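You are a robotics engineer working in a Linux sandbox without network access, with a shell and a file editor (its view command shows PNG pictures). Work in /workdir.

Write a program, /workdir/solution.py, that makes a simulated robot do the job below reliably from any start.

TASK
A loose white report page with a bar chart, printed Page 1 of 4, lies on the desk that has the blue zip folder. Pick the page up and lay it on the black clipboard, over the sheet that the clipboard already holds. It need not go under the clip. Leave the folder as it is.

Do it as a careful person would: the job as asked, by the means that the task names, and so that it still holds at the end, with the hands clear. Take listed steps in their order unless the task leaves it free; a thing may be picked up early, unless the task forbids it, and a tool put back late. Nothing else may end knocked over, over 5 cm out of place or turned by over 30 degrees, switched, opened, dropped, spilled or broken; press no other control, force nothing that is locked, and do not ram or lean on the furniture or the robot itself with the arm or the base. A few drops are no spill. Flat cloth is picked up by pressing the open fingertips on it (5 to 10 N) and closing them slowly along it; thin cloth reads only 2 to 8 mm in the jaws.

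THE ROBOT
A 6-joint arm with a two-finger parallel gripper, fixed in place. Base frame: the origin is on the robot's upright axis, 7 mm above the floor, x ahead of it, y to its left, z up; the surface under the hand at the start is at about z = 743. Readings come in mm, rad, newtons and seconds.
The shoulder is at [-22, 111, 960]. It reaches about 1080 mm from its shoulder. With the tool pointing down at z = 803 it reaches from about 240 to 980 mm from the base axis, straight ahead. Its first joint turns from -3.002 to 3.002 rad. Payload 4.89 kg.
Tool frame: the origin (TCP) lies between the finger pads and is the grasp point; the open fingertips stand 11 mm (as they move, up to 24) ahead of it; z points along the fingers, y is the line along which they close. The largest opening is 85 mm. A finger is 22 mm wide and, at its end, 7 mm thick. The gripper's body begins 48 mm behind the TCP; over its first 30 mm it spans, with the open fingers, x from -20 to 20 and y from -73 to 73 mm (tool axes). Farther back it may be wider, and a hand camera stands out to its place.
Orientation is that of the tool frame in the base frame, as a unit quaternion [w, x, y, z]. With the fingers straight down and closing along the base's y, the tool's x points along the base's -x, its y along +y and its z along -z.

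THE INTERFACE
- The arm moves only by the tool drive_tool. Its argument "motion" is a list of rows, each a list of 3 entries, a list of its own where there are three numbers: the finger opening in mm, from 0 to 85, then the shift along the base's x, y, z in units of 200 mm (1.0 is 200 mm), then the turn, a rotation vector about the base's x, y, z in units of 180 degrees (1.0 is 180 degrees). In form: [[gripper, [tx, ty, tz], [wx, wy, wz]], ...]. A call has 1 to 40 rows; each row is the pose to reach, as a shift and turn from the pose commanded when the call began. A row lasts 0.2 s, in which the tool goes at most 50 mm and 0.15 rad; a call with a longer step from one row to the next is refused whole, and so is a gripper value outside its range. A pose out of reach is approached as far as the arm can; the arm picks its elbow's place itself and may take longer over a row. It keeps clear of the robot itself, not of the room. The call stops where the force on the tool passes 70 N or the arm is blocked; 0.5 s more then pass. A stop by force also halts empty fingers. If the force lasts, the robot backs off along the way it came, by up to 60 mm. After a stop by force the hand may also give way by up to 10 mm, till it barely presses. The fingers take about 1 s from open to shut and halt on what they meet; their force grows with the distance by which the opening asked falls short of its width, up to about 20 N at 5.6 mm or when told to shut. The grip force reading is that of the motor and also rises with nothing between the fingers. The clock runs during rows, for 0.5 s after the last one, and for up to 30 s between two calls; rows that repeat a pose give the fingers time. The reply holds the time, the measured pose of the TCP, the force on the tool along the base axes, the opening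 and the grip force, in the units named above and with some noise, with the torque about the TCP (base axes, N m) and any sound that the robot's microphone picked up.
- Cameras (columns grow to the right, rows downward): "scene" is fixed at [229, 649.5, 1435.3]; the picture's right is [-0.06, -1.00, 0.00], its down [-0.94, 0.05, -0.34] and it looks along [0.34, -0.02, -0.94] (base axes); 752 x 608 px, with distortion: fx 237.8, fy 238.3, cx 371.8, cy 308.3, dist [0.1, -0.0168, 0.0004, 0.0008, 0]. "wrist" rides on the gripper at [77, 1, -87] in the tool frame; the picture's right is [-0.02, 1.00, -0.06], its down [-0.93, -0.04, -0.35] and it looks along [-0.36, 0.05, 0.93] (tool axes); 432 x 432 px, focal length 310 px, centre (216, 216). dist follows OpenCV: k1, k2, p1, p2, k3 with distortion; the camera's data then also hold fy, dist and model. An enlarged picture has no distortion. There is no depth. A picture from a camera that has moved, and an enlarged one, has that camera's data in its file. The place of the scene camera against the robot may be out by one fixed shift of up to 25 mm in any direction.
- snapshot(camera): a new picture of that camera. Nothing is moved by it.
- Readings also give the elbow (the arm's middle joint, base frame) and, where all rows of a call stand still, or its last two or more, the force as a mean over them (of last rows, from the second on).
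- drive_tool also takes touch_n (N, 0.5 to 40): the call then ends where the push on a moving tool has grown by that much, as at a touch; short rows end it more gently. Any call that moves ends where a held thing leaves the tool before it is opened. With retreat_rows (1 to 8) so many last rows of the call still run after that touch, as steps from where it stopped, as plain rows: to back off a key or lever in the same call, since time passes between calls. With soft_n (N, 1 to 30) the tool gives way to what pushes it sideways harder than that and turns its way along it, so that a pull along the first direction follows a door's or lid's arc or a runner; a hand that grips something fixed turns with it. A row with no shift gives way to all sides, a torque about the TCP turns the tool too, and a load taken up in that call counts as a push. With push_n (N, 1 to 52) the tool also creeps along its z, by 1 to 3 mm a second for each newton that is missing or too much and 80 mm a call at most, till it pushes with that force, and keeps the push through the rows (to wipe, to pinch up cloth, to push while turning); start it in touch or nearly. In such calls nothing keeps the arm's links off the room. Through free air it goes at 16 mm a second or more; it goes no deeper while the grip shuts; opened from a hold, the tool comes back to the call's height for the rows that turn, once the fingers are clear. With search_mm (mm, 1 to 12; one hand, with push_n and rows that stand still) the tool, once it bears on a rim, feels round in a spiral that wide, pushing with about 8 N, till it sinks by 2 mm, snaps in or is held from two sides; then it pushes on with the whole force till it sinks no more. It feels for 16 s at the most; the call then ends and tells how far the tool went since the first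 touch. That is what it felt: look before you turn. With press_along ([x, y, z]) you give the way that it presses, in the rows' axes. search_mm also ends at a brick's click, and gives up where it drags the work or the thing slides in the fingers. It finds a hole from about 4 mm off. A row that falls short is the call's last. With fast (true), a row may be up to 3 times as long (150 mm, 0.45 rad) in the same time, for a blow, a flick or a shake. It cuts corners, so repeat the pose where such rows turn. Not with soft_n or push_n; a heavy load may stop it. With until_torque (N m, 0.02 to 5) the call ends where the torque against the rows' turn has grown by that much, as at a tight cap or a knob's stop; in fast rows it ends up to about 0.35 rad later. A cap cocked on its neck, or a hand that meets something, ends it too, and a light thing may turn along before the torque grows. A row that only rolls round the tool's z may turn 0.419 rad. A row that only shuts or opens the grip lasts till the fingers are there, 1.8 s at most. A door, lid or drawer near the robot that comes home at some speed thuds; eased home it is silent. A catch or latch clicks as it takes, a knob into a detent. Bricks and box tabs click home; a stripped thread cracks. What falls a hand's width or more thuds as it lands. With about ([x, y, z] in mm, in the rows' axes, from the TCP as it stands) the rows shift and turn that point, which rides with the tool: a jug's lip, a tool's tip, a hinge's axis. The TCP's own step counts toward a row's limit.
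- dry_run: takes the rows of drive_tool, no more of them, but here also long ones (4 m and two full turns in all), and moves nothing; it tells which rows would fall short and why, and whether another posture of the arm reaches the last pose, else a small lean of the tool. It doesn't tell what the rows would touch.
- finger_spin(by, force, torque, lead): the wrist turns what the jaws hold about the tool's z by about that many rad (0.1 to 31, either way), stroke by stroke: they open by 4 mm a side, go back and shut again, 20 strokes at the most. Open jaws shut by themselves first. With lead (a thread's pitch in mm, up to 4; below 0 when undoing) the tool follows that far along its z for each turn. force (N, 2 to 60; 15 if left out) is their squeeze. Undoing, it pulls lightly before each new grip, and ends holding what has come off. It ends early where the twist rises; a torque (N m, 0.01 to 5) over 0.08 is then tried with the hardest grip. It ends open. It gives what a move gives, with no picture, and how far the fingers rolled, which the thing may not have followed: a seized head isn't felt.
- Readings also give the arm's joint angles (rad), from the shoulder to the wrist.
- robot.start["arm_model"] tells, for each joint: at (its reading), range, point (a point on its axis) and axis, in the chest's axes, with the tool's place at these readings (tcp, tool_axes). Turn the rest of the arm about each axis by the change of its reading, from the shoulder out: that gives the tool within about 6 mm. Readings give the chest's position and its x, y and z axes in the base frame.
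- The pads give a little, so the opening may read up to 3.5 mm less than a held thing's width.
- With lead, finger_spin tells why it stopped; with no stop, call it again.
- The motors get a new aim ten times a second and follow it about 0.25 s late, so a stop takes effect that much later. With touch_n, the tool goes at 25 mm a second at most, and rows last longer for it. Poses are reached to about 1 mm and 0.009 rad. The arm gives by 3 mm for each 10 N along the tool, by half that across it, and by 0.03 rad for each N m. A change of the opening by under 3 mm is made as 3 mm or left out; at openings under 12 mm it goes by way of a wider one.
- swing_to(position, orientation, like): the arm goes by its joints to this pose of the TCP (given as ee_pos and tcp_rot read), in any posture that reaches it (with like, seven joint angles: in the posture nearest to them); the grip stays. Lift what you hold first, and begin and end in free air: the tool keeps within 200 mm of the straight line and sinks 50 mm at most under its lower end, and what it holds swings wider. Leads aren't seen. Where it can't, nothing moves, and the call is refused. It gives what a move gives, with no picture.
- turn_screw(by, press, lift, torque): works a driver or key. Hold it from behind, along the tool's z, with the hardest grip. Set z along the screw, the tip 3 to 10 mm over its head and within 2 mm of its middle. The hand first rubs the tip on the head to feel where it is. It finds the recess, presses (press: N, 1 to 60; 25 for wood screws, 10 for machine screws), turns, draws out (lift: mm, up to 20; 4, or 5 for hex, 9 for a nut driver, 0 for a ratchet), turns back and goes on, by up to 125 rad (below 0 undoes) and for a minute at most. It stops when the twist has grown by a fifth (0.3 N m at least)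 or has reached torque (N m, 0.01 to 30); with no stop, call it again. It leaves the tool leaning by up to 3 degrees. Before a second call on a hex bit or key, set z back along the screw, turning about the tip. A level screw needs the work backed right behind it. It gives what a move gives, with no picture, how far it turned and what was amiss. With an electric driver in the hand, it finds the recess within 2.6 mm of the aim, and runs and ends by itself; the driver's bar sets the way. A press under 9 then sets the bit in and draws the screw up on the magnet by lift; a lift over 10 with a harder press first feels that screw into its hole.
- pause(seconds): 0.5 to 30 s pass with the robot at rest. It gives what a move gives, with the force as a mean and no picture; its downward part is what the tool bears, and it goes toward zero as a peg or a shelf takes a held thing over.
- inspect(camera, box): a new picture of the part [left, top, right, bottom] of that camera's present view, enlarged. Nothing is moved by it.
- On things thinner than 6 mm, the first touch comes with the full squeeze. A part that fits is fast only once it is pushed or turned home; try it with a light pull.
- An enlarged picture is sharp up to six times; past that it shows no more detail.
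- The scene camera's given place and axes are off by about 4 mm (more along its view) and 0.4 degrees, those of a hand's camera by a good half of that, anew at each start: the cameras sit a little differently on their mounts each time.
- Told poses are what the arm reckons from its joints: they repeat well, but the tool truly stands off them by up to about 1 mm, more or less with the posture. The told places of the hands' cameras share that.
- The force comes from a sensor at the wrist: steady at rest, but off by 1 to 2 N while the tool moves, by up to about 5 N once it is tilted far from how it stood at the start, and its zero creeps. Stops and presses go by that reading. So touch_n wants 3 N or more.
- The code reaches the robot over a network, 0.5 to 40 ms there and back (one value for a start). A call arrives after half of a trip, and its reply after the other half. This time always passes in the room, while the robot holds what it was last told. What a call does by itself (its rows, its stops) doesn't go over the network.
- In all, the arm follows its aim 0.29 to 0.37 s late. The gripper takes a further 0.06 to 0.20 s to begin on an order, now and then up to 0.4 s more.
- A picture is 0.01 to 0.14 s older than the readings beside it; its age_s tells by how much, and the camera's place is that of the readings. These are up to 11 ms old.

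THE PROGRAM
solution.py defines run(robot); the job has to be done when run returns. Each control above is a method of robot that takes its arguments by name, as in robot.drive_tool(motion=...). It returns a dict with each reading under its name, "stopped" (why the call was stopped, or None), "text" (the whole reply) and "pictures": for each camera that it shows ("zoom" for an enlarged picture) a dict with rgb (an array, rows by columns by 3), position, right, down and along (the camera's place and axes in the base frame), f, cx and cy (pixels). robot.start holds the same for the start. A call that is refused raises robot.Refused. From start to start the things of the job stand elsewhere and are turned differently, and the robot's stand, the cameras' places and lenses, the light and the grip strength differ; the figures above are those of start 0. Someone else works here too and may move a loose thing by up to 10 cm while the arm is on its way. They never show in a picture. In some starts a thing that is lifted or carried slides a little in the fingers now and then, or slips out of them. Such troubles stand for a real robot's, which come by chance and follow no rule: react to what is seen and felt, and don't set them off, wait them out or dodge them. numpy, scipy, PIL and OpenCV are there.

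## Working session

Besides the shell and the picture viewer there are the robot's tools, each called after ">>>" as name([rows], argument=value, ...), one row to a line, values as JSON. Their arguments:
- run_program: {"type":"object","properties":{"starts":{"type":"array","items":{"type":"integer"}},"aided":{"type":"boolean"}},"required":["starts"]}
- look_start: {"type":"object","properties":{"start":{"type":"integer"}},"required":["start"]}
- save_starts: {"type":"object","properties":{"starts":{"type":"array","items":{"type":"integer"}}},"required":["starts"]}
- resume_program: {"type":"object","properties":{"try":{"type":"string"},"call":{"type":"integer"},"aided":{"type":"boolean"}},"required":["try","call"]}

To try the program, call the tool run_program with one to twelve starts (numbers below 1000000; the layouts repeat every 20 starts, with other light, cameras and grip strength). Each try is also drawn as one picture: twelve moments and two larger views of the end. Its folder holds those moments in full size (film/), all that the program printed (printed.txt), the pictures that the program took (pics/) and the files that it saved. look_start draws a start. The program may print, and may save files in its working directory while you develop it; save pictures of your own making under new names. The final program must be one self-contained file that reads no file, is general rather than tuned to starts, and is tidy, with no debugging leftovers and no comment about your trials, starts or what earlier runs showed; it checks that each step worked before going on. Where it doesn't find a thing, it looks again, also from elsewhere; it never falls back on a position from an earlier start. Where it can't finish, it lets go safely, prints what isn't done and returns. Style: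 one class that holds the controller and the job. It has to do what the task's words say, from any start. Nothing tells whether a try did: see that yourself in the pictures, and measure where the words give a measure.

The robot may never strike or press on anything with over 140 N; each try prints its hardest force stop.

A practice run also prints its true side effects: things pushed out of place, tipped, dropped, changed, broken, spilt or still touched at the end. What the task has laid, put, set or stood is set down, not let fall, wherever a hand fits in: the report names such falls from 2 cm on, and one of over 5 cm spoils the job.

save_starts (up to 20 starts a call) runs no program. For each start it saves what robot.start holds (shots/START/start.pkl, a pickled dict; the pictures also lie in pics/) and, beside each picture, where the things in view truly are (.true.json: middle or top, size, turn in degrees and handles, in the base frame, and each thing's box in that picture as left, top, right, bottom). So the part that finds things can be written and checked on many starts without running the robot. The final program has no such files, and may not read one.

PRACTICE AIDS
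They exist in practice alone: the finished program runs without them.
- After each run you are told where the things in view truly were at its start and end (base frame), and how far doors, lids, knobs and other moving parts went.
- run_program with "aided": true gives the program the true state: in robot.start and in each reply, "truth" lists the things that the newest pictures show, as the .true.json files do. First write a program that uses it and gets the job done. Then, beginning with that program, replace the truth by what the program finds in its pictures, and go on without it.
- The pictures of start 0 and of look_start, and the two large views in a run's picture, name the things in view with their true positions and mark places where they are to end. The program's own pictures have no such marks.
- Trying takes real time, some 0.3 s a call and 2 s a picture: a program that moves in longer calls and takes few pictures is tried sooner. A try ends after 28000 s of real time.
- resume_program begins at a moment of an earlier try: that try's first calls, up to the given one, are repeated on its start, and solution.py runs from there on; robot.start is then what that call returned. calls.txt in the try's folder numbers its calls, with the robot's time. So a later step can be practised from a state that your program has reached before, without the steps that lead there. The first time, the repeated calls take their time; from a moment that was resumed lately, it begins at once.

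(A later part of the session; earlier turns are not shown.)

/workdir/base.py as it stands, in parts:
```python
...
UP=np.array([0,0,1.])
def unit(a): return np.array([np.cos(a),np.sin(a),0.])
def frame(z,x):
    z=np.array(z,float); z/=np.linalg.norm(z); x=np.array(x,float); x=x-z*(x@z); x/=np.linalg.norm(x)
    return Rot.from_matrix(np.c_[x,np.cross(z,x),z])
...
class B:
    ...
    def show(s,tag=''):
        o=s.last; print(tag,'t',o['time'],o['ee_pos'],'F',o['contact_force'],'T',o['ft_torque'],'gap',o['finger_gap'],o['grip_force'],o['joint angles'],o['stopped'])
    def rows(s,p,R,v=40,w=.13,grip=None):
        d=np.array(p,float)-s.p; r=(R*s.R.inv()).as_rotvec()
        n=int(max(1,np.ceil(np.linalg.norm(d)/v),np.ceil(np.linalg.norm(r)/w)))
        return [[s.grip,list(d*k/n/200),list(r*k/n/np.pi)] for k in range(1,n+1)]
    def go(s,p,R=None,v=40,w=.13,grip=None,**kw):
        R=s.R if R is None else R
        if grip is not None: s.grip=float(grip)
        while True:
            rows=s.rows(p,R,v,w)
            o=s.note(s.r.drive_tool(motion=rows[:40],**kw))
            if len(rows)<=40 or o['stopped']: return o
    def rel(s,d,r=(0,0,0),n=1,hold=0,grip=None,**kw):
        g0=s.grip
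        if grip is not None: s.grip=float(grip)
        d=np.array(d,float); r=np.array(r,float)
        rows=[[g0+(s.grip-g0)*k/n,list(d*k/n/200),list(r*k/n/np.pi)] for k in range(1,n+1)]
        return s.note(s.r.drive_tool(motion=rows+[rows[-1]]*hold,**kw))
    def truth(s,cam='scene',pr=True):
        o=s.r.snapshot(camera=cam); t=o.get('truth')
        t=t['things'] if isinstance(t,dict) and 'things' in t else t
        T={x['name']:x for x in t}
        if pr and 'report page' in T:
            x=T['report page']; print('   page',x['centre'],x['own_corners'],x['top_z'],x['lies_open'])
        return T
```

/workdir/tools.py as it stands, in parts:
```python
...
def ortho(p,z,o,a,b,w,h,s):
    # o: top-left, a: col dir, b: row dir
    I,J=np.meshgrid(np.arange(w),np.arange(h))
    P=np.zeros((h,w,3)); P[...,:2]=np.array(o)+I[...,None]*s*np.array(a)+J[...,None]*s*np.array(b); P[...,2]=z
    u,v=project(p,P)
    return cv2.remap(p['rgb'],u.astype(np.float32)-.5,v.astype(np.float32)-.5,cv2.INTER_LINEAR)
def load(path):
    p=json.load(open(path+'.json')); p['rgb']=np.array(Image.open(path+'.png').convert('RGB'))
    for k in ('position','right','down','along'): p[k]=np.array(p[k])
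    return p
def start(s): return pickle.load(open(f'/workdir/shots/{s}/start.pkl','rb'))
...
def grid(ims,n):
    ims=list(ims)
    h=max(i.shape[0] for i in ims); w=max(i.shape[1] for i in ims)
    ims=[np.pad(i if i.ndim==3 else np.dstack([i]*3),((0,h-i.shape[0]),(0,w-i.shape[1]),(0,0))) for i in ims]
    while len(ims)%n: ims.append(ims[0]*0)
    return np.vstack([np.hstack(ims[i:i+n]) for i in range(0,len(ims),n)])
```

```bash
cd /workdir; cat > show.py <<'E'
import sys,glob
from tools import *
run=sys.argv[1]; run=glob.glob(f'runs/{run}*')[0]
n=int(sys.argv[2]); sel=sys.argv[3:]
fs=sorted(glob.glob(run+'/pics/*.png'))
if sel: fs=[f for f in fs if any(s in f.split('/')[-1] for s in sel)]
ims=[]
for f in fs:
    im=np.array(Image.open(f).convert('RGB')); im=np.clip(im*min(2.,230/np.percentile(im,99)),0,255).astype(np.uint8)
    if im.shape[1]>432: im=cv2.resize(im,(432,int(432*im.shape[0]/im.shape[1])),interpolation=cv2.INTER_AREA)
    cv2.putText(im,f.split('/')[-1][:-4],(5,15),0,.5,(255,0,0),1); ims.append(im)
Image.fromarray(grid(ims,n)).save('v/s.png'); print([f.split('/')[-1] for f in fs])
E
python3 show.py 002 4 003 004 005 007
cat > e2.py <<'E'
def run(robot):
    b=B(robot)
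    T=b.truth(); pg=T['report page']; c=np.array(pg['centre']); 
    a=np.radians(41.5); n=unit(a); left=unit(a+np.pi/2)
    o=b.rel(-n*(c@n-(395+105-40)),n=15,push_n=5); b.show('slide'); b.truth()
    b.rel([0,0,150],n=6); T=b.truth(); robot.snapshot(camera='wrist')
    c=np.array(T['report page']['centre'])
    g=c-n*90; g[2]=745
    for tilt in (20,30,40,50,60,70,80):
      for yaw in (-45,0,45):
        t=np.radians(tilt); d=unit(a+np.radians(yaw))
        z=-UP*np.cos(t)+d*np.sin(t)
        R=frame(z,np.cross(UP,d))
        o=robot.dry_run(motion=b.rows(g,R))
        print(tilt,yaw,o['text'][:400])
    print(o.keys())
E
cat base.py e2.py > solution.py
```

```text
['003_wrist.png', '004_zoom.png', '005_zoom.png', '007_wrist.png']
```

View /workdir/v/s.png

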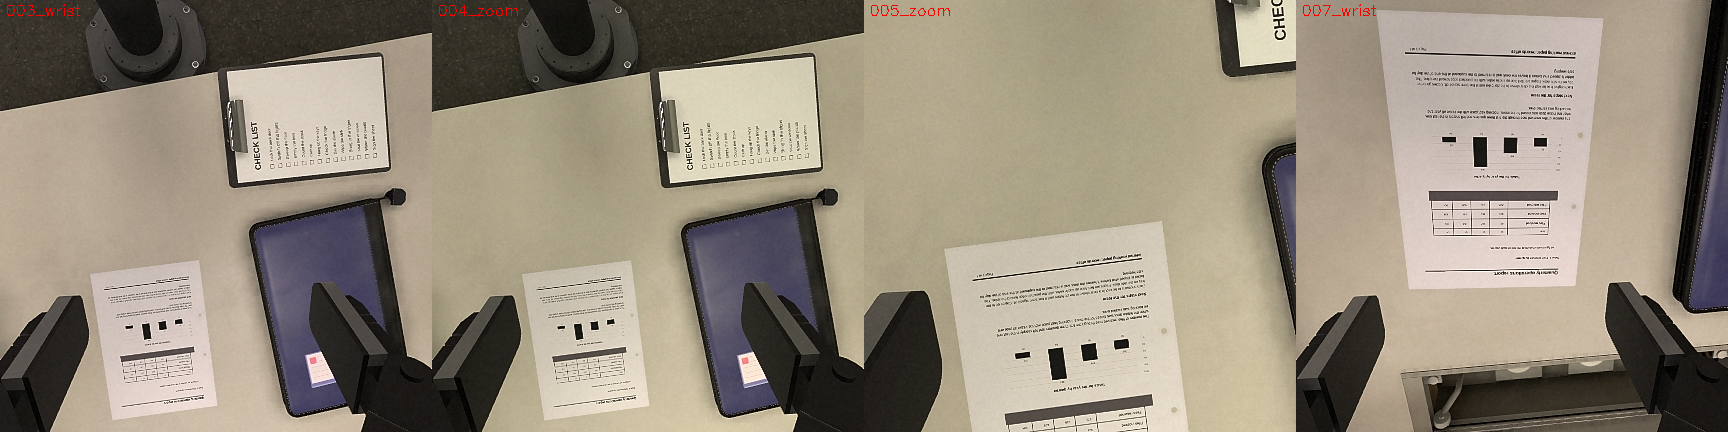

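>>> resume_program(try="002_start0", call=20, aided=true)

```text
start 0: the program ran to its end; ended at 33 s after 27 calls; force stops 0; side effects: none; picture: runs/003_start0/film.png
truly, at the start (base frame, mm): report page middle [675.0, 594.0, 744.0], its own corners [[494.0, 582.0, 744.0], [627.0, 419.0, 745.0], [857.0, 606.0, 744.0], [724.0, 769.0, 745.0]], 100% lying open; clipboard middle [160.0, 612.0, 752.0], turned -142.0 degrees
truly, at the end (base frame, mm): report page middle [366.0, 280.0, 742.0], its own corners [[354.0, 461.0, 744.0], [191.0, 329.0, 739.0], [379.0, 99.0, 732.0], [541.0, 231.0, 744.0]], 100% lying open; clipboard middle [160.0, 612.0, 752.0], turned -142.0 degrees
truly, parts that move: folder cover turns from 0 (shut) to 180 (open) degrees: -0 at the start, -0 to -0 on the way, -0 at the end; work desk cable flap turns from 0 (shut) to 92 (open) degrees: 92 at the start, 92 to 92 on the way, 92 at the end
w 6, 7, 8, 9 (row 6: the arm would meet the robot's body; short by 14.0 mm and 0.087 rad; no clear posture reaches the last pose from here; it does with the tool turned by [0.122, 0.175, 0.14] rad about the base axes)
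50 0 would fall short: row 4, 5, 6, 7 (row 4: the arm would meet the robot's body; short by 15.0 mm and 0.07 rad; no clear posture reaches the last pose from here; it does with the tool turned by [-0.349, 0.384, 0.0] rad about the base axes)
50 45 would fall short: row 6, 7, 8, 9 (row 6: the arm would meet the robot's body; short by 17.0 mm and 0.105 rad; another posture of the arm reaches the last pose)
60 -45 would fall short: row 6, 7, 8, 9, 10 (row 6: the arm would meet the robot's body; short by 14.0 mm and 0.105 rad; another posture of the arm reaches the last pose)
60 0 would fall short: row 5, 6, 7, 8, 9 (row 5: the arm would meet the robot's body; short by 23.0 mm and 0.122 rad; no clear posture reaches the last pose from here; it does with the tool turned by [-0.349, 0.384, 0.0] rad about the base axes)
60 45 would fall short: row 6, 7, 8, 9, 10 (row 6: the arm would meet the robot's body; short by 16.0 mm and 0.105 rad; another posture of the arm reaches the last pose)
70 -45 would fall short: row 6, 7, 8, 9, 10, 11 (row 6: the arm would meet the robot's body; short by 14.0 mm and 0.105 rad; another posture of the arm reaches the last pose)
70 0 would fall short: row 5, 6, 7, 8, 9, 10 (row 5: the arm would meet the robot's body; short by 20.0 mm and 0.14 rad; no clear posture reaches the last pose from here; it does with the tool turned by [-0.157, 0.367, 0.349] rad about the base axes)
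70 45 would fall short: row 6, 7, 8, 9, 10, 11 (row 6: the arm would meet the robot's body; short by 15.0 mm and 0.122 rad; no clear posture reaches the last pose from here; it does with the tool turned by [-0.262, 0.017, 0.0] rad about the base axes)
80 -45 would fall short: row 6, 7, 8, 9, 10, 11, 12, 13 (row 6: the arm would meet the robot's body; short by 6.0 mm and 0.052 rad; another posture of the arm reaches the last pose)
80 0 would fall short: row 5, 6, 7, 8, 9, 10, 11 (row 5: the arm would meet the robot's body; short by 18.0 mm and 0.14 rad; no clear posture reaches the last pose from here)
80 45 would fall short: row 6, 7, 8, 9, 10, 11, 12, 13 (row 6: the arm would meet the robot's body; short by 9.0 mm and 0.07 rad; another posture of the arm reaches the last pose)
dict_keys(['stopped', 'text', 'would fall short', 'truth', 'pictures'])
```

```bash
cd /workdir; head -13 runs/003_start0/printed.txt | cut -c1-250
```

```text
   page [508.0, 406.0, 743.0] [[496.0, 587.0, 744.0], [333.0, 454.0, 744.0], [521.0, 224.0, 743.0], [684.0, 357.0, 744.0]] 744.0 1.0
slide t 30.6 [365.7, 281.2, 754.8] F [0.5, 0.6, 6.8] T [0.01, -0.04, 0.0] gap 85.6 0.1 [0.415, 0.347, 0.0, 2.409, 2.759, 1.571, 1.26] None
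   page [367.0, 280.0, 742.0] [[354.0, 462.0, 744.0], [192.0, 329.0, 738.0], [380.0, 100.0, 730.0], [542.0, 231.0, 744.0]] 746.0 1.0
   page [366.0, 280.0, 742.0] [[354.0, 461.0, 744.0], [191.0, 329.0, 739.0], [379.0, 99.0, 732.0], [541.0, 231.0, 744.0]] 744.0 1.0
20 -45 would fall short: row 7 (row 7: the arm would meet the robot's body; short by 14.0 mm and 0.07 rad; no clear posture reaches the last pose from here; it does with the tool turned by [0.017, 0.262, 0.0] rad about the base axes)
20 0 would fall short: row 4, 5 (row 4: the arm would meet the robot's body; short by 3.0 mm and 0.0 rad; another posture of the arm reaches the last pose)
20 45 would fall short: row 7 (row 7: the arm would meet the robot's body; short by 15.0 mm and 0.07 rad; no clear posture reaches the last pose from here; it does with the tool turned by [-0.262, 0.017, 0.0] rad about the base axes)
30 -45 would fall short: row 7, 8 (row 7: the arm would meet the robot's body; short by 19.0 mm and 0.087 rad; no clear posture reaches the last pose from here; it does with the tool turned by [0.017, 0.262, 0.0] rad about the base axes)
30 0 would fall short: row 4, 5 (row 4: the arm would meet the robot's body; short by 27.0 mm and 0.07 rad; another posture of the arm reaches the last pose)
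30 45 would fall short: row 7, 8 (row 7: the arm would meet the robot's body; short by 19.0 mm and 0.087 rad; another posture of the arm reaches the last pose)
40 -45 would fall short: row 6, 7, 8 (row 6: the arm would meet the robot's body; short by 14.0 mm and 0.087 rad; no clear posture reaches the last pose from here; it does with the tool turned by [0.157, 0.175, 0.122] rad about the base axes)
40 0 would fall short: row 4, 5, 6 (row 4: the arm would meet the robot's body; short by 20.0 mm and 0.07 rad; no clear posture reaches the last pose from here; it does with the tool turned by [-0.175, 0.192, 0.0] rad about the base axes)
40 45 would fall short: row 6, 7, 8 (row 6: the arm would meet the robot's body; short by 16.0 mm and 0.087 rad; another posture of the arm reaches the last pose)
```

View /workdir/runs/003_start0/film.png

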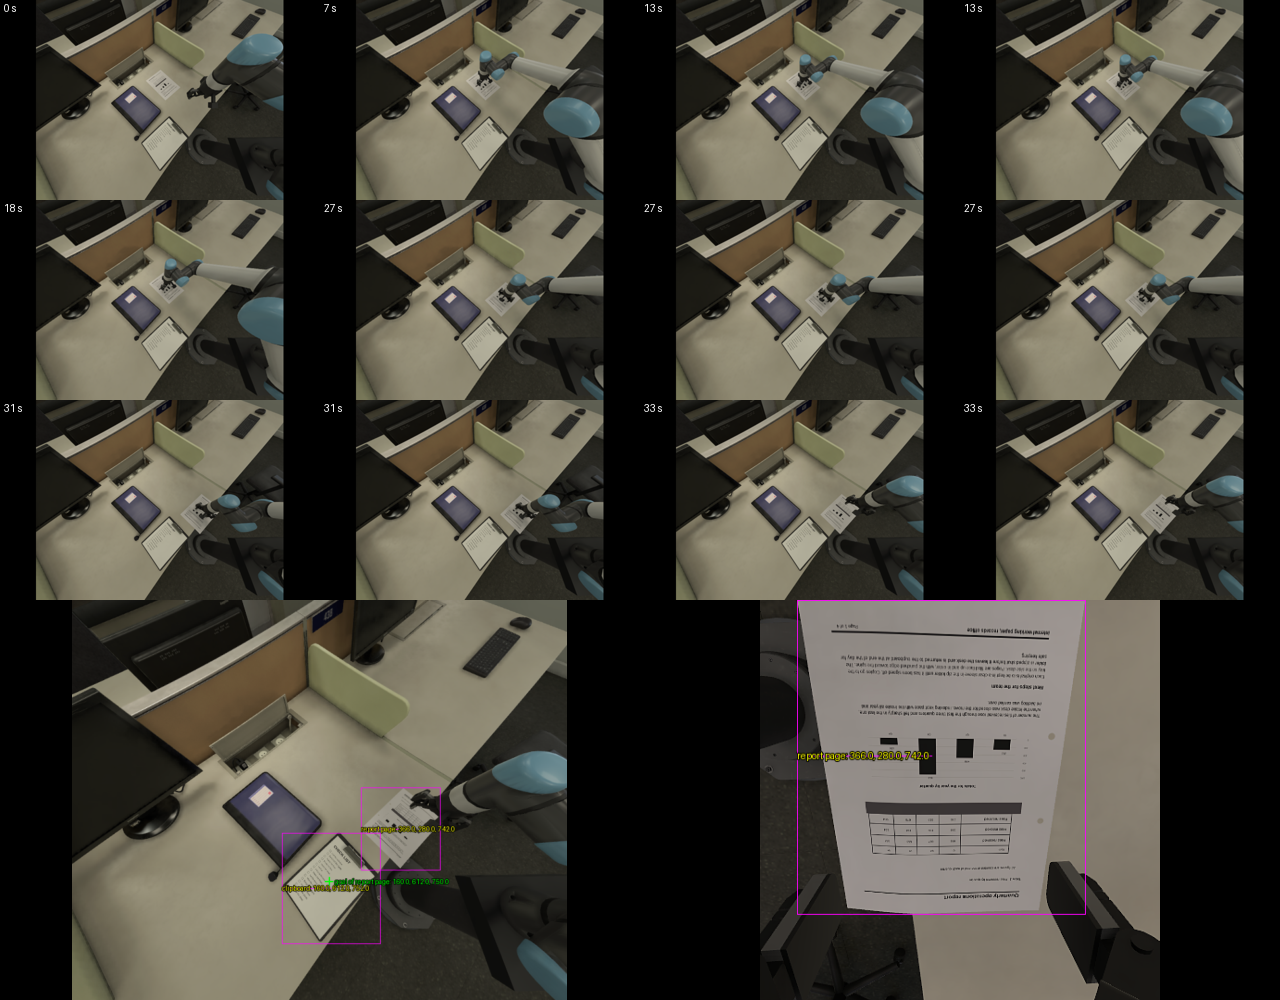

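```bash
cd /workdir; cat > e3.py <<'E'
def run(robot):
    b=B(robot)
    a=np.radians(41.5); n=unit(a); left=unit(a+np.pi/2)
    def z(): 
        robot.inspect(camera='scene',box=[370,240,520,390]); robot.snapshot(camera='wrist'); b.truth()
    o=b.rel([0,0,0],n=3,push_n=7); b.show('press')
    for g in (70,50,30,15,0):
        o=b.rel([0,0,0],n=5,grip=g,push_n=7); b.show('close'); z()
    b.rel([0,0,60],n=6); b.show(); z()
    b.rel([0,0,60],n=6); b.show(); z()
    b.rel([0,0,-115],n=12); b.show(); z()
    b.rel([0,0,0],n=12,grip=85); b.show(); z()
    b.rel([0,0,120],n=6); b.show(); z()
E
cat base.py e3.py > solution.py
```

```text
(no output)
```

>>> resume_program(try="002_start0", call=20, aided=true)

```text
start 0: the program ran to its end; ended at 52 s after 41 calls; force stops 0; side effects: none; picture: runs/004_start0/film.png
truly, at the start (base frame, mm): report page middle [675.0, 594.0, 744.0], its own corners [[494.0, 582.0, 744.0], [627.0, 419.0, 745.0], [857.0, 606.0, 744.0], [724.0, 769.0, 745.0]], 100% lying open; clipboard middle [160.0, 612.0, 752.0], turned -142.0 degrees
truly, at the end (base frame, mm): report page middle [507.0, 404.0, 756.0], its own corners [[479.0, 571.0, 743.0], [339.0, 437.0, 749.0], [528.0, 237.0, 743.0], [677.0, 373.0, 748.0]], 85% lying open; clipboard middle [160.0, 612.0, 752.0], turned -142.0 degrees
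truly, parts that move: folder cover turns from 0 (shut) to 180 (open) degrees: -0 at the start, -0 to -0 on the way, -0 at the end
2.0, 228.0, 743.0], [680.0, 357.0, 743.0]] 766.0 0.96
close t 32.9 [507.8, 406.3, 765.4] F [0.5, -0.8, 10.0] T [-0.08, 0.06, 0.02] gap 48.4 2.9 [0.515, 0.602, 0.0, 1.852, 2.457, 1.574, 1.361] None
   page [508.0, 405.0, 752.0] [[492.0, 577.0, 743.0], [343.0, 457.0, 743.0], [523.0, 234.0, 743.0], [675.0, 355.0, 744.0]] 776.0 0.87
close t 34.9 [508.0, 406.5, 767.7] F [-0.6, -0.3, 8.6] T [-0.04, -0.02, 0.02] gap 29.2 2.0 [0.513, 0.599, 0.0, 1.85, 2.45, 1.571, 1.36] None
   page [507.0, 405.0, 754.0] [[485.0, 571.0, 743.0], [348.0, 457.0, 743.0], [518.0, 239.0, 743.0], [668.0, 350.0, 743.0]] 782.0 0.79
close t 37.0 [508.1, 406.6, 768.6] F [-0.1, -0.1, 8.1] T [-0.01, 0.05, 0.01] gap 14.4 1.4 [0.513, 0.597, 0.0, 1.85, 2.45, 1.571, 1.36] None
   page [506.0, 405.0, 757.0] [[481.0, 566.0, 743.0], [353.0, 461.0, 743.0], [524.0, 244.0, 743.0], [662.0, 346.0, 758.0]] 798.0 0.71
close t 39.2 [507.7, 406.1, 769.7] F [0.2, -0.4, 6.9] T [-0.05, -0.01, 0.01] gap 1.6 19.6 [0.511, 0.593, 0.0, 1.85, 2.443, 1.567, 1.36] None
   page [506.0, 406.0, 757.0] [[471.0, 559.0, 743.0], [354.0, 450.0, 743.0], [520.0, 249.0, 743.0], [665.0, 376.0, 760.0]] 797.0 0.68
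 t 41.2 [507.2, 406.1, 826.9] F [0.3, 0.3, 0.0] T [-0.05, 0.05, 0.0] gap 1.6 20.3 [0.511, 0.492, 0.0, 1.822, 2.313, 1.566, 1.358] None
   page [507.0, 406.0, 799.0] [[452.0, 547.0, 758.0], [359.0, 458.0, 770.0], [548.0, 265.0, 743.0], [661.0, 367.0, 778.0]] 846.0 0.55
 t 43.2 [507.2, 405.9, 887.3] F [-0.3, -0.3, 0.2] T [0.04, -0.07, 0.0] gap 1.6 19.8 [0.511, 0.401, 0.0, 1.77, 2.169, 1.566, 1.358] None
   page [507.0, 405.0, 859.0] [[452.0, 547.0, 819.0], [359.0, 457.0, 831.0], [552.0, 268.0, 799.0], [660.0, 365.0, 837.0]] 906.0 0.55
 t 46.4 [507.6, 405.9, 772.4] F [0.1, 0.0, 1.5] T [-0.02, -0.01, 0.03] gap 1.6 20.2 [0.513, 0.588, 0.0, 1.85, 2.44, 1.569, 1.36] None
   page [507.0, 405.0, 758.0] [[472.0, 559.0, 743.0], [353.0, 444.0, 746.0], [529.0, 250.0, 743.0], [666.0, 374.0, 750.0]] 797.0 0.67
 t 50.1 [507.5, 405.9, 772.5] F [-0.7, -0.1, 1.2] T [-0.01, -0.1, 0.02] gap 84.8 0.0 [0.513, 0.588, 0.0, 1.85, 2.44, 1.569, 1.36] None
   page [507.0, 404.0, 756.0] [[479.0, 571.0, 743.0], [339.0, 437.0, 749.0], [528.0, 237.0, 743.0], [677.0, 373.0, 748.0]] 784.0 0.85
 t 52.1 [507.9, 406.0, 892.4] F [0.1, 0.2, 0.1] T [-0.03, -0.01, 0.0] gap 84.8 0.3 [0.513, 0.394, 0.0, 1.766, 2.161, 1.569, 1.36] None
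   page [507.0, 404.0, 756.0] [[479.0, 571.0, 743.0], [339.0, 437.0, 749.0], [528.0, 237.0, 743.0], [677.0, 373.0, 748.0]] 784.0 0.85
```

```bash
cd /workdir; python3 show.py 004 5 zoom
```

```text
['029_zoom.png', '033_zoom.png', '037_zoom.png', '041_zoom.png', '045_zoom.png', '049_zoom.png', '053_zoom.png', '057_zoom.png', '061_zoom.png', '065_zoom.png']
```

View /workdir/v/s.png

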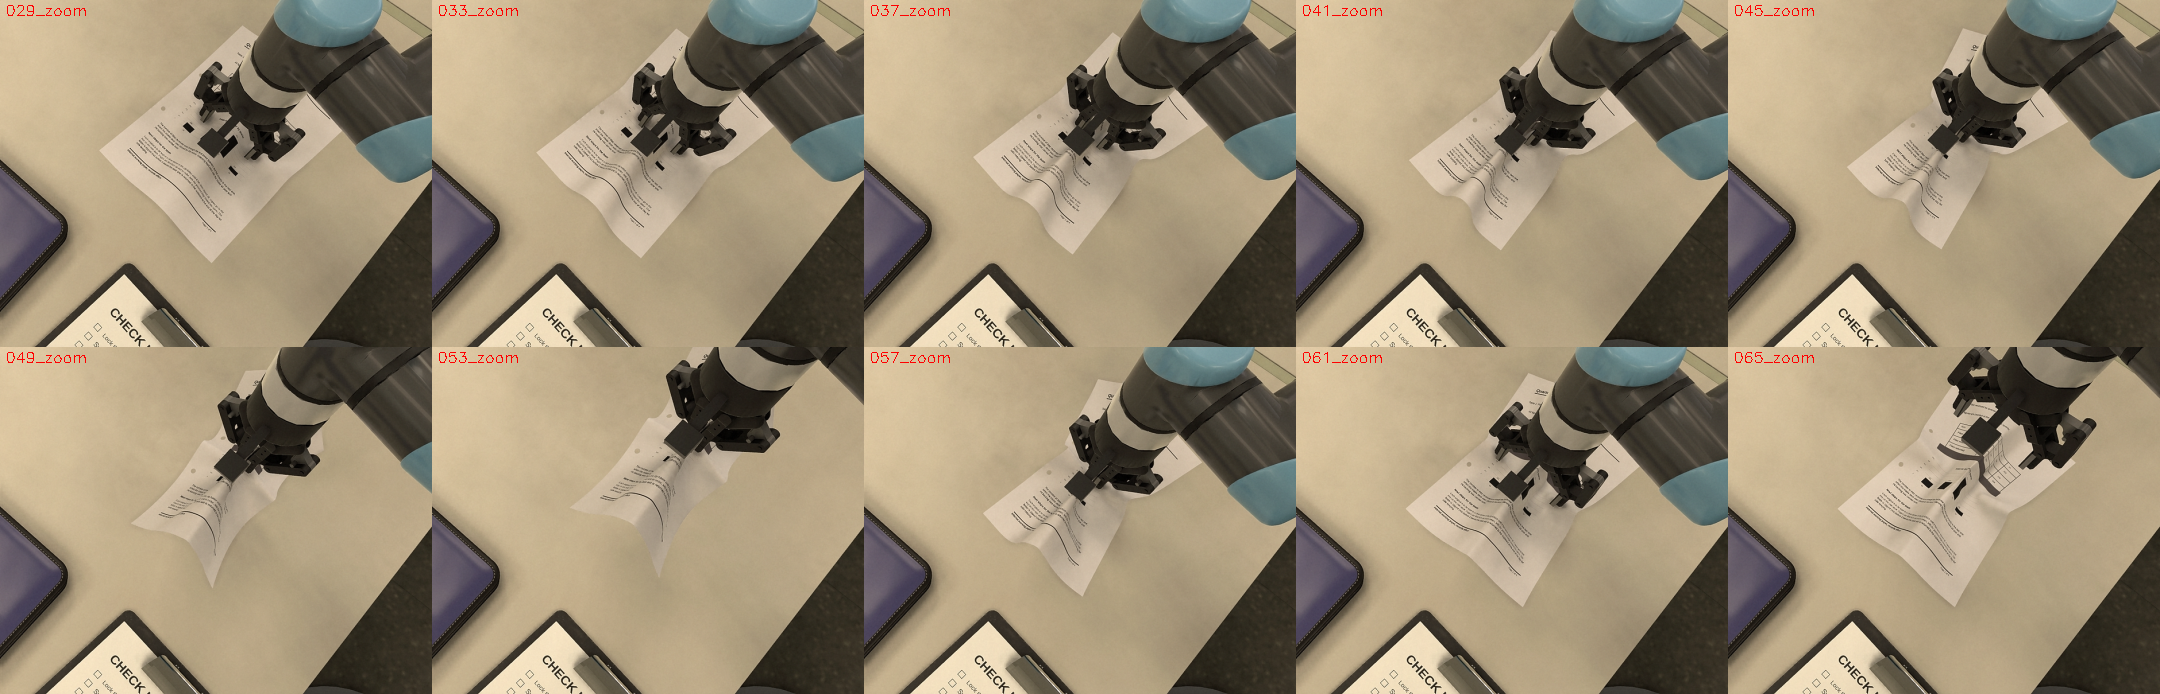

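```bash
cd /workdir; cat >> tools.py <<'E'
def back(p,u,v,z):
    d=p['along']+p['right']*(u-p['cx'])/p['f']+p['down']*(v-p['cy'])/p['f']
    return p['position']+d*(z-p['position'][2])/d[2]
E
python3 -c "
from tools import *
p=load('runs/002_start0/pics/003_wrist')
A=back(p,0,112,743);B=back(p,432,33,743);d=(B-A)/np.linalg.norm(B-A);n=np.array([d[1],-d[0],0]);print(A,B,np.degrees(np.arctan2(n[1],n[0])),A@n)
ims=[]
for s in (2,13,15,12):
    im=ortho(start(s)['pictures']['scene'],797,(400,400),(0,-1),(-1,0),400,400,2); im=(255*(im/255.)**.5).astype(np.uint8)
    for k in range(0,400,50): im[k,::4]=(255,0,0); im[::4,k]=(255,0,0)
    ims.append(im)
Image.fromarray(grid(ims,4)).save('v/s.png')
"
```

```text
[451.99007492 117.31798035 743.        ] [-110.92754584  721.55291583  743.        ] 42.97257041813732 410.6817351386825
```

View /workdir/v/s.png

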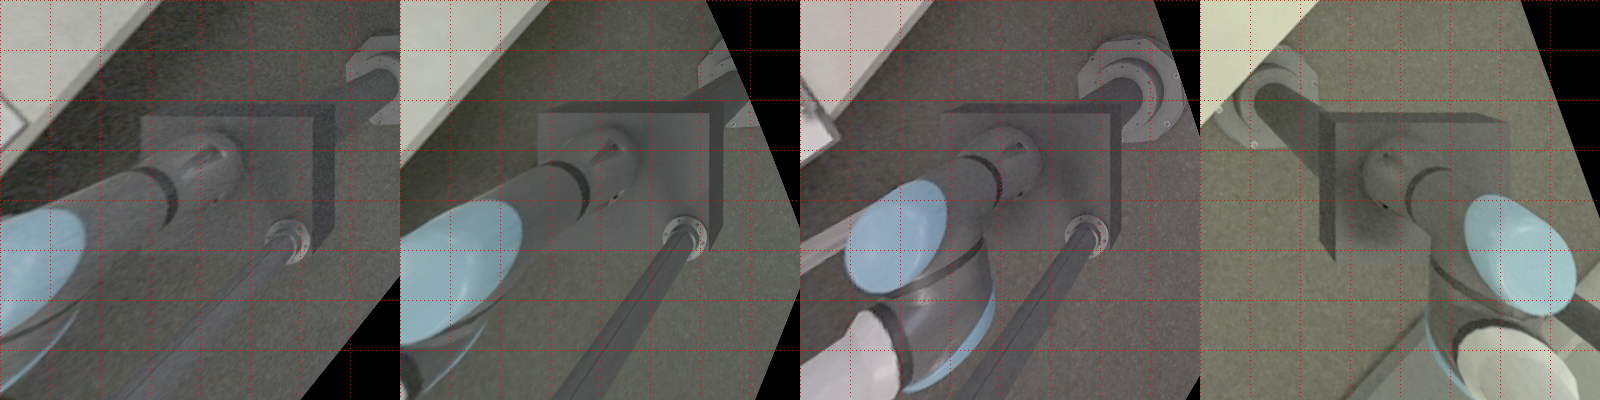

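```bash
cd /workdir; cat >> base.py <<'E'
def hold_rot(az,beta,psi):
    f=unit(az)*np.cos(beta)-UP*np.sin(beta); l=unit(az+np.pi/2)
    return frame(f*np.cos(psi)+l*np.sin(psi),-f*np.sin(psi)+l*np.cos(psi))
E
cat > e4.py <<'E'
def run(robot):
    b=B(robot)
    T=b.truth(); pg=T['report page']; c=np.array(pg['centre']); oc=np.array(pg['own_corners'])
    a=np.radians(43); n=unit(a); left=unit(a+np.pi/2); E=410.7
    up=oc[2]-oc[1]; pa=np.arctan2(up[1],up[0])
    def z(): 
        robot.inspect(camera='scene',box=[380,250,600,470]); robot.snapshot(camera='wrist'); return b.truth()
    Rd=frame(-UP,-unit(pa))
    b.go(c+UP*35,Rd); b.show()
    o=b.rel([0,0,-40],n=20,touch_n=3); b.show('touch')
    b.rel([0,0,0],n=3,push_n=5)
    tgt=n*(E-50+148.5)-left*200; d=tgt-c; d[2]=0
    o=b.rel(d,r=[0,0,a-pa],n=25,push_n=5); b.show('slide')
    b.rel([0,0,120],n=4); z()
    psi=np.radians(45)
    R=hold_rot(a,0,psi); g=n*(E-33)-left*200+UP*740; zt=R.apply([0,0,1])
    print(robot.dry_run(motion=b.rows(g-n*60+UP*120,R))['text'])
    b.go(g-n*60+UP*120,R,grip=50); b.show('over')
    b.go(g-n*60,R); b.show('pre'); z()
    b.go(g,R,v=10); b.show('in'); z()
    b.rel([0,0,0],n=8,grip=0,hold=2); b.show('shut'); z()
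    for be,h,fw in ((20,60,10),(45,140,40),(60,220,90),(60,300,130)):
        b.go(g+UP*h+n*fw,hold_rot(a,np.radians(be),psi),v=20); b.show('lift'); z()
E
cat base.py e4.py > solution.py
```

```text
(no output)
```

>>> run_program(starts=[0], aided=true)

```text
start 0: the program ran to its end; ended at 34 s after 39 calls; force stops 0; side effects: page is still touched; picture: runs/005_start0/film.png
truly, at the start (base frame, mm): report page middle [675.0, 594.0, 744.0], its own corners [[494.0, 582.0, 744.0], [627.0, 419.0, 745.0], [857.0, 606.0, 744.0], [724.0, 769.0, 745.0]], 100% lying open; clipboard middle [160.0, 612.0, 752.0], turned -142.0 degrees
truly, at the end (base frame, mm): report page middle [523.0, 214.0, 911.0], its own corners [[432.0, 274.0, 1054.0], [574.0, 119.0, 1056.0], [594.0, 138.0, 762.0], [462.0, 301.0, 763.0]], 14% lying open; clipboard middle [160.0, 612.0, 752.0], turned -142.0 degrees
truly, parts that move: folder cover turns from 0 (shut) to 180 (open) degrees: -0 at the start, -0 to -0 on the way, -0 at the end; work desk cable flap turns from 0 (shut) to 92 (open) degrees: 92 at the start, 92 to 92 on the way, 92 at the end
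n the tool changed by as much as was asked; the commanded pose now lies on the row's line, as far along as the tool got
slide t 13.5 [508.7, 201.8, 755.2] F [0.8, 1.1, 5.4] T [-0.03, 0.06, 0.0] gap 85.6 0.3 [0.145, 0.456, 0.0, 2.192, 2.649, 1.569, -0.602] None
   page [509.0, 202.0, 743.0] [[329.0, 178.0, 735.0], [472.0, 24.0, 737.0], [689.0, 226.0, 743.0], [546.0, 380.0, 744.0]] 744.0 1.0
every row is in reach
over t 18.7 [369.4, 70.6, 860.5] F [-2.2, -2.2, 0.8] T [-0.12, -0.04, -0.38] gap 50.4 0.0 [-0.918, 0.494, 0.0, 2.344, 1.267, 0.878, -1.576] None
pre t 20.2 [368.5, 70.5, 739.5] F [-2.6, -2.4, 1.0] T [-0.13, -0.06, -0.41] gap 50.4 0.0 [-0.915, 0.88, 0.0, 2.281, 1.587, 0.885, -1.569] None
   page [509.0, 202.0, 743.0] [[329.0, 178.0, 735.0], [472.0, 24.0, 737.0], [689.0, 226.0, 743.0], [546.0, 380.0, 744.0]] 744.0 1.0
in t 22.4 [412.1, 111.4, 739.8] F [-2.9, -2.2, 0.8] T [-0.11, -0.05, -0.44] gap 50.4 0.1 [-0.737, 0.876, 0.0, 2.227, 1.534, 0.702, -1.573] None
   page [509.0, 202.0, 743.0] [[329.0, 178.0, 735.0], [472.0, 24.0, 737.0], [689.0, 226.0, 743.0], [546.0, 380.0, 744.0]] 744.0 1.0
shut t 26.8 [412.1, 111.3, 739.8] F [-2.6, -2.5, 0.9] T [-0.11, -0.05, -0.4] gap 1.6 20.0 [-0.737, 0.876, 0.0, 2.227, 1.536, 0.702, -1.573] None
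   page [509.0, 201.0, 743.0] [[329.0, 178.0, 737.0], [471.0, 24.0, 737.0], [689.0, 225.0, 743.0], [546.0, 379.0, 744.0]] 745.0 1.0
lift t 28.4 [419.9, 118.1, 800.3] F [-2.0, -1.6, 0.2] T [0.04, -0.14, -0.36] gap 1.6 19.7 [-0.677, 0.518, 0.0, 2.351, 1.679, 0.71, -1.025] None
   page [510.0, 201.0, 759.0] [[338.0, 186.0, 808.0], [480.0, 32.0, 809.0], [688.0, 221.0, 743.0], [547.0, 377.0, 744.0]] 809.0 0.97
lift t 30.3 [441.9, 138.3, 880.6] F [-2.0, -0.9, 0.1] T [0.07, -0.19, -0.3] gap 1.6 19.9 [-0.496, 0.183, 0.0, 2.279, 1.667, 0.796, -0.356] None
   page [506.0, 196.0, 791.0] [[364.0, 210.0, 893.0], [506.0, 55.0, 895.0], [671.0, 202.0, 743.0], [532.0, 359.0, 744.0]] 895.0 0.77
lift t 32.1 [479.3, 173.3, 960.2] F [-1.7, -0.4, 0.2] T [0.02, -0.22, -0.26] gap 1.6 19.7 [-0.309, 0.108, 0.0, 2.044, 1.525, 0.859, 0.054] None
   page [516.0, 205.0, 841.0] [[404.0, 247.0, 974.0], [546.0, 92.0, 976.0], [654.0, 185.0, 743.0], [517.0, 345.0, 743.0]] 976.0 0.51
lift t 33.9 [507.4, 199.9, 1039.7] F [-2.2, -0.3, 0.1] T [0.03, -0.25, -0.27] gap 1.6 19.5 [-0.237, 0.08, 0.0, 1.859, 1.365, 0.817, 0.133] None
   page [523.0, 214.0, 911.0] [[432.0, 274.0, 1054.0], [574.0, 119.0, 1056.0], [594.0, 138.0, 762.0], [462.0, 301.0, 763.0]] 1056.0 0.13
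```

```bash
cd /workdir; python3 show.py 005 4 zoom 0{1,2,3,4}{0..9}_wrist; head -8 runs/005*/printed.txt
```

```text
['009_zoom.png', '010_wrist.png', '016_zoom.png', '017_wrist.png', '020_zoom.png', '021_wrist.png', '024_zoom.png', '025_wrist.png', '028_zoom.png', '029_wrist.png', '032_zoom.png', '033_wrist.png', '036_zoom.png', '037_wrist.png', '040_zoom.png', '041_wrist.png']
   page [675.0, 594.0, 744.0] [[494.0, 582.0, 744.0], [627.0, 419.0, 745.0], [857.0, 606.0, 744.0], [724.0, 769.0, 745.0]] 745.0 1.0
 t 3.0 [674.9, 594.3, 779.2] F [-0.1, 0.0, 0.1] T [-0.02, -0.01, 0.01] gap 85.2 0.0 [0.611, 1.089, 0.0, 0.836, 1.927, 1.571, -0.072] None
touch t 6.5 [675.3, 594.3, 755.1] F [0.2, -0.7, 1.4] T [0.11, 0.03, -0.01] gap 85.2 0.2 [0.611, 1.119, 0.0, 0.841, 1.96, 1.571, -0.072] stopped in row 15: the force on the tool changed by as much as was asked; the commanded pose now lies on the row's line, as far along as the tool got
slide t 13.5 [508.7, 201.8, 755.2] F [0.8, 1.1, 5.4] T [-0.03, 0.06, 0.0] gap 85.6 0.3 [0.145, 0.456, 0.0, 2.192, 2.649, 1.569, -0.602] None
   page [509.0, 202.0, 743.0] [[329.0, 178.0, 735.0], [472.0, 24.0, 737.0], [689.0, 226.0, 743.0], [546.0, 380.0, 744.0]] 744.0 1.0
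every row is in reach
over t 18.7 [369.4, 70.6, 860.5] F [-2.2, -2.2, 0.8] T [-0.12, -0.04, -0.38] gap 50.4 0.0 [-0.918, 0.494, 0.0, 2.344, 1.267, 0.878, -1.576] None
pre t 20.2 [368.5, 70.5, 739.5] F [-2.6, -2.4, 1.0] T [-0.13, -0.06, -0.41] gap 50.4 0.0 [-0.915, 0.88, 0.0, 2.281, 1.587, 0.885, -1.569] None
```

View /workdir/v/s.png

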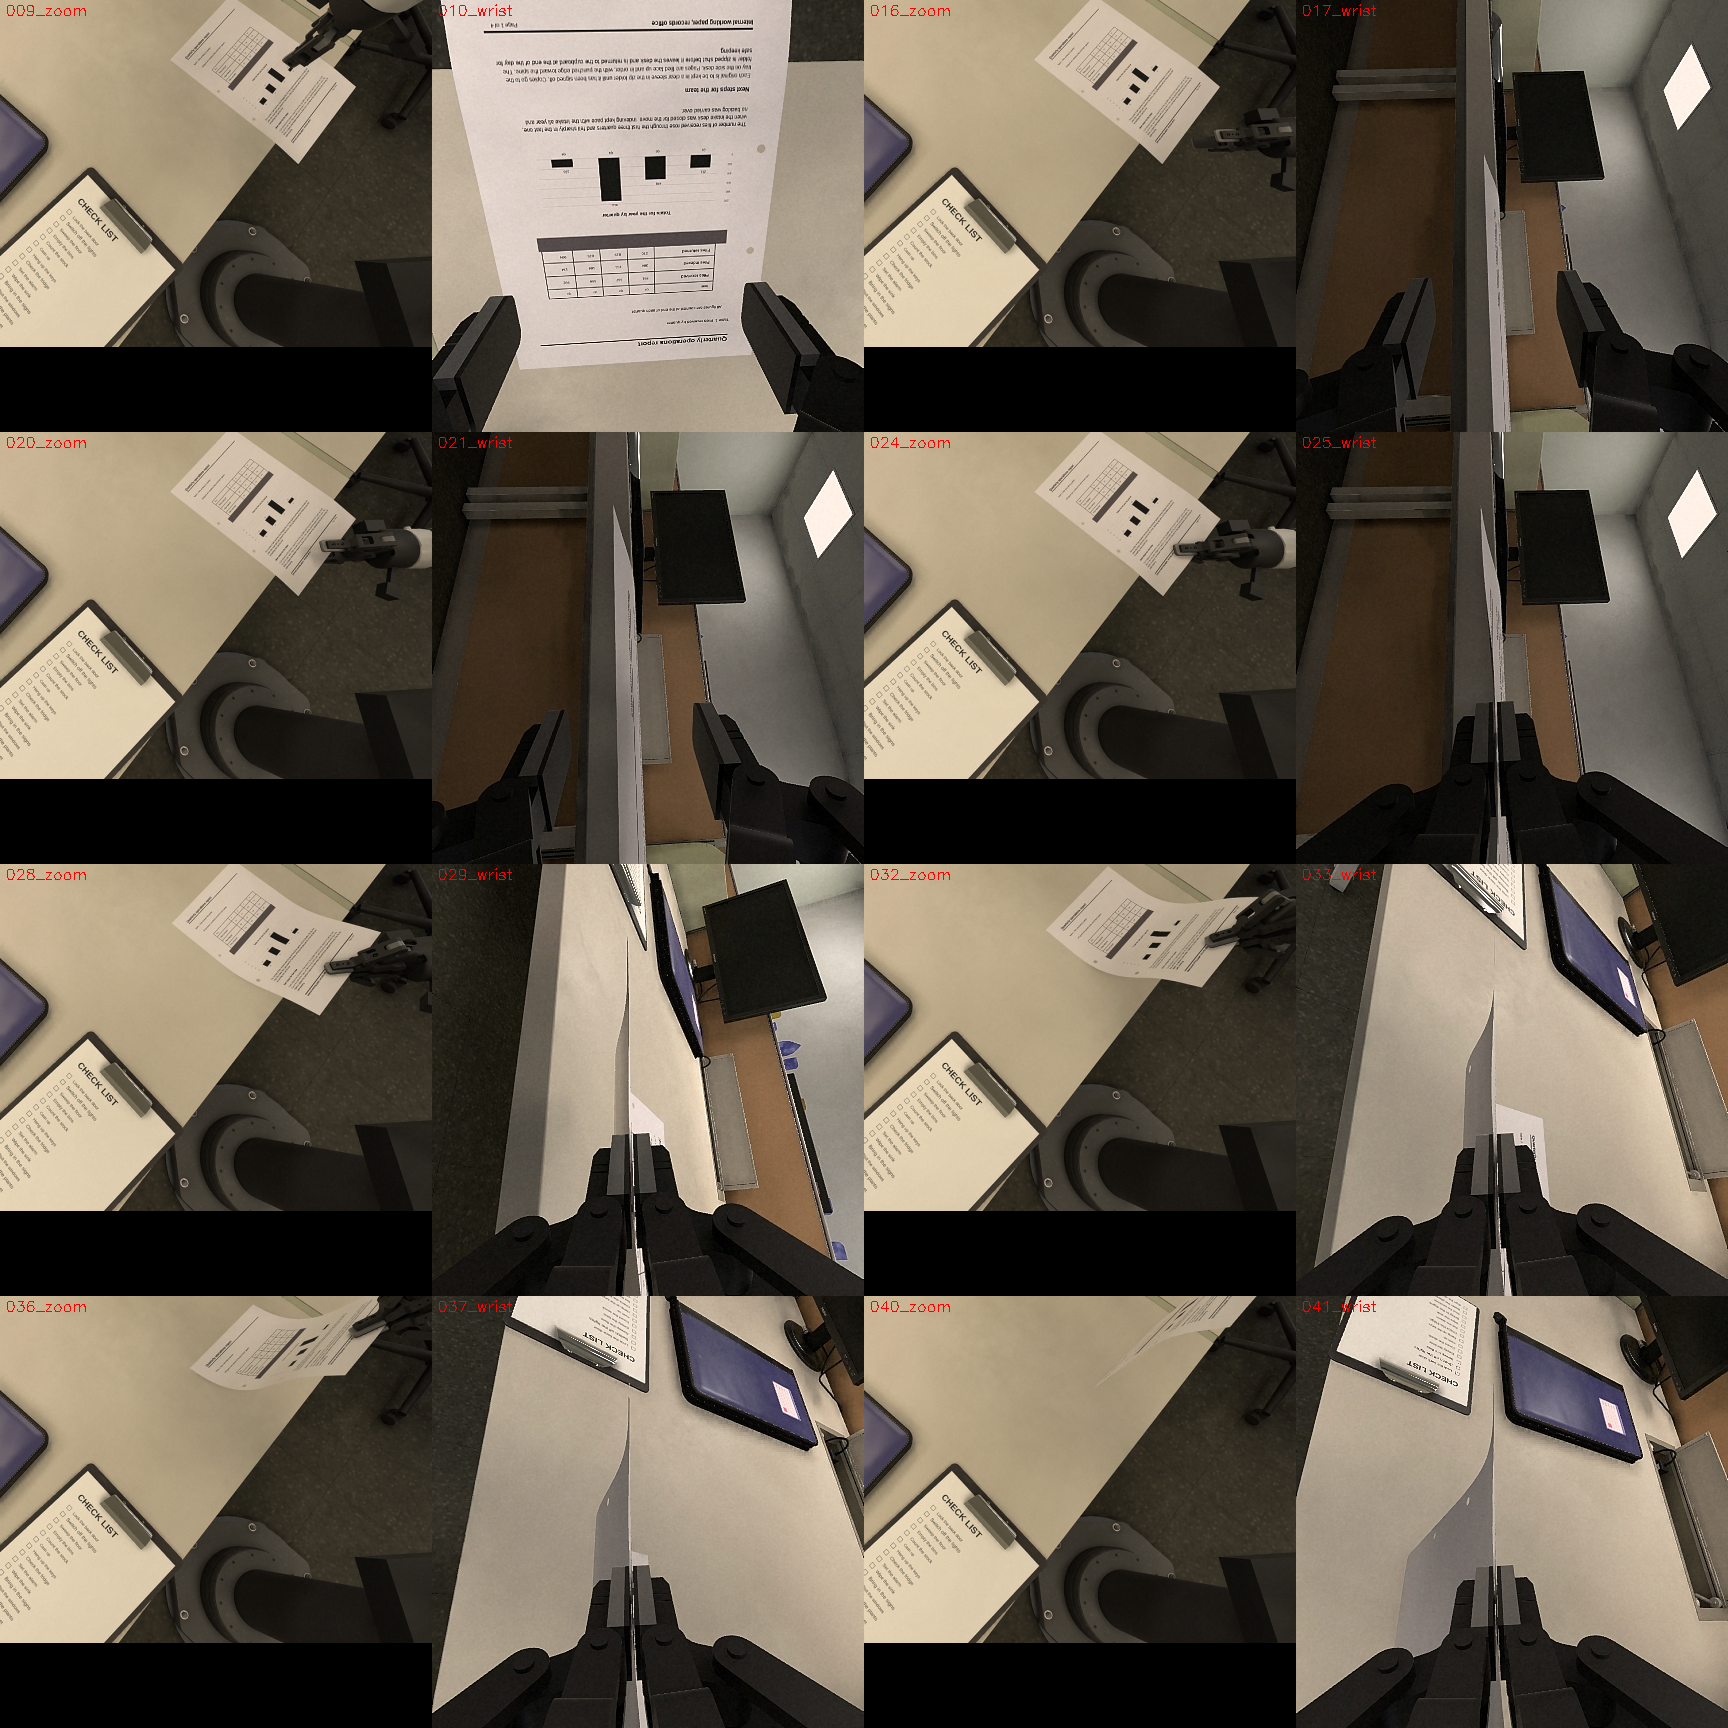

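```bash
cd /workdir; tail -3 runs/005*/calls.txt; cat > e5.py <<'E'
def run(robot):
    b=B(robot)
    def z(): 
        robot.inspect(camera='scene',box=[290,290,540,540]); return b.truth()
    psi=np.radians(45); az=np.radians(128); f=unit(az); C=np.array([160,612,750.])+f*4
    g=C-f*(148.5-17)
    for be,h,fw in ((60,310,290),(60,275,260),(60,220,170),(50,140,85),(45,70,30),(45,38,8)):
        o=b.go(g+UP*h+f*fw,hold_rot(az,np.radians(be),psi),v=20); b.show('lay'); z()
    b.rel([0,0,0],grip=14,hold=2); b.show('open'); z()
    b.rel(-f*25,n=5); z()
    b.rel(-f*30,n=5); z()
    b.go(b.p+UP*100); z()
    b.rel([0,0,0],grip=0,hold=2); b.show('empty')
    b.go(C+UP*330+unit(az-np.pi/2)*0,frame(-UP,-unit(az-np.pi/2)),grip=85); robot.snapshot(camera='wrist')
    b.go(C+UP*30)
    o=b.rel([0,0,-40],n=20,touch_n=3); b.show('touch')
    b.rel([0,0,0],n=3,push_n=4); b.show()
    o=b.rel(unit(az-np.pi/2)*10-f*10,r=[0,0,.05],n=6,push_n=4); b.show('slide'); z()
    b.go(b.p+UP*250); z();robot.snapshot(camera='wrist')
E
cat base.py e5.py > solution.py
```

```text
37 33.9 s inspect
38 34.0 s snapshot
39 34.0 s snapshot
```

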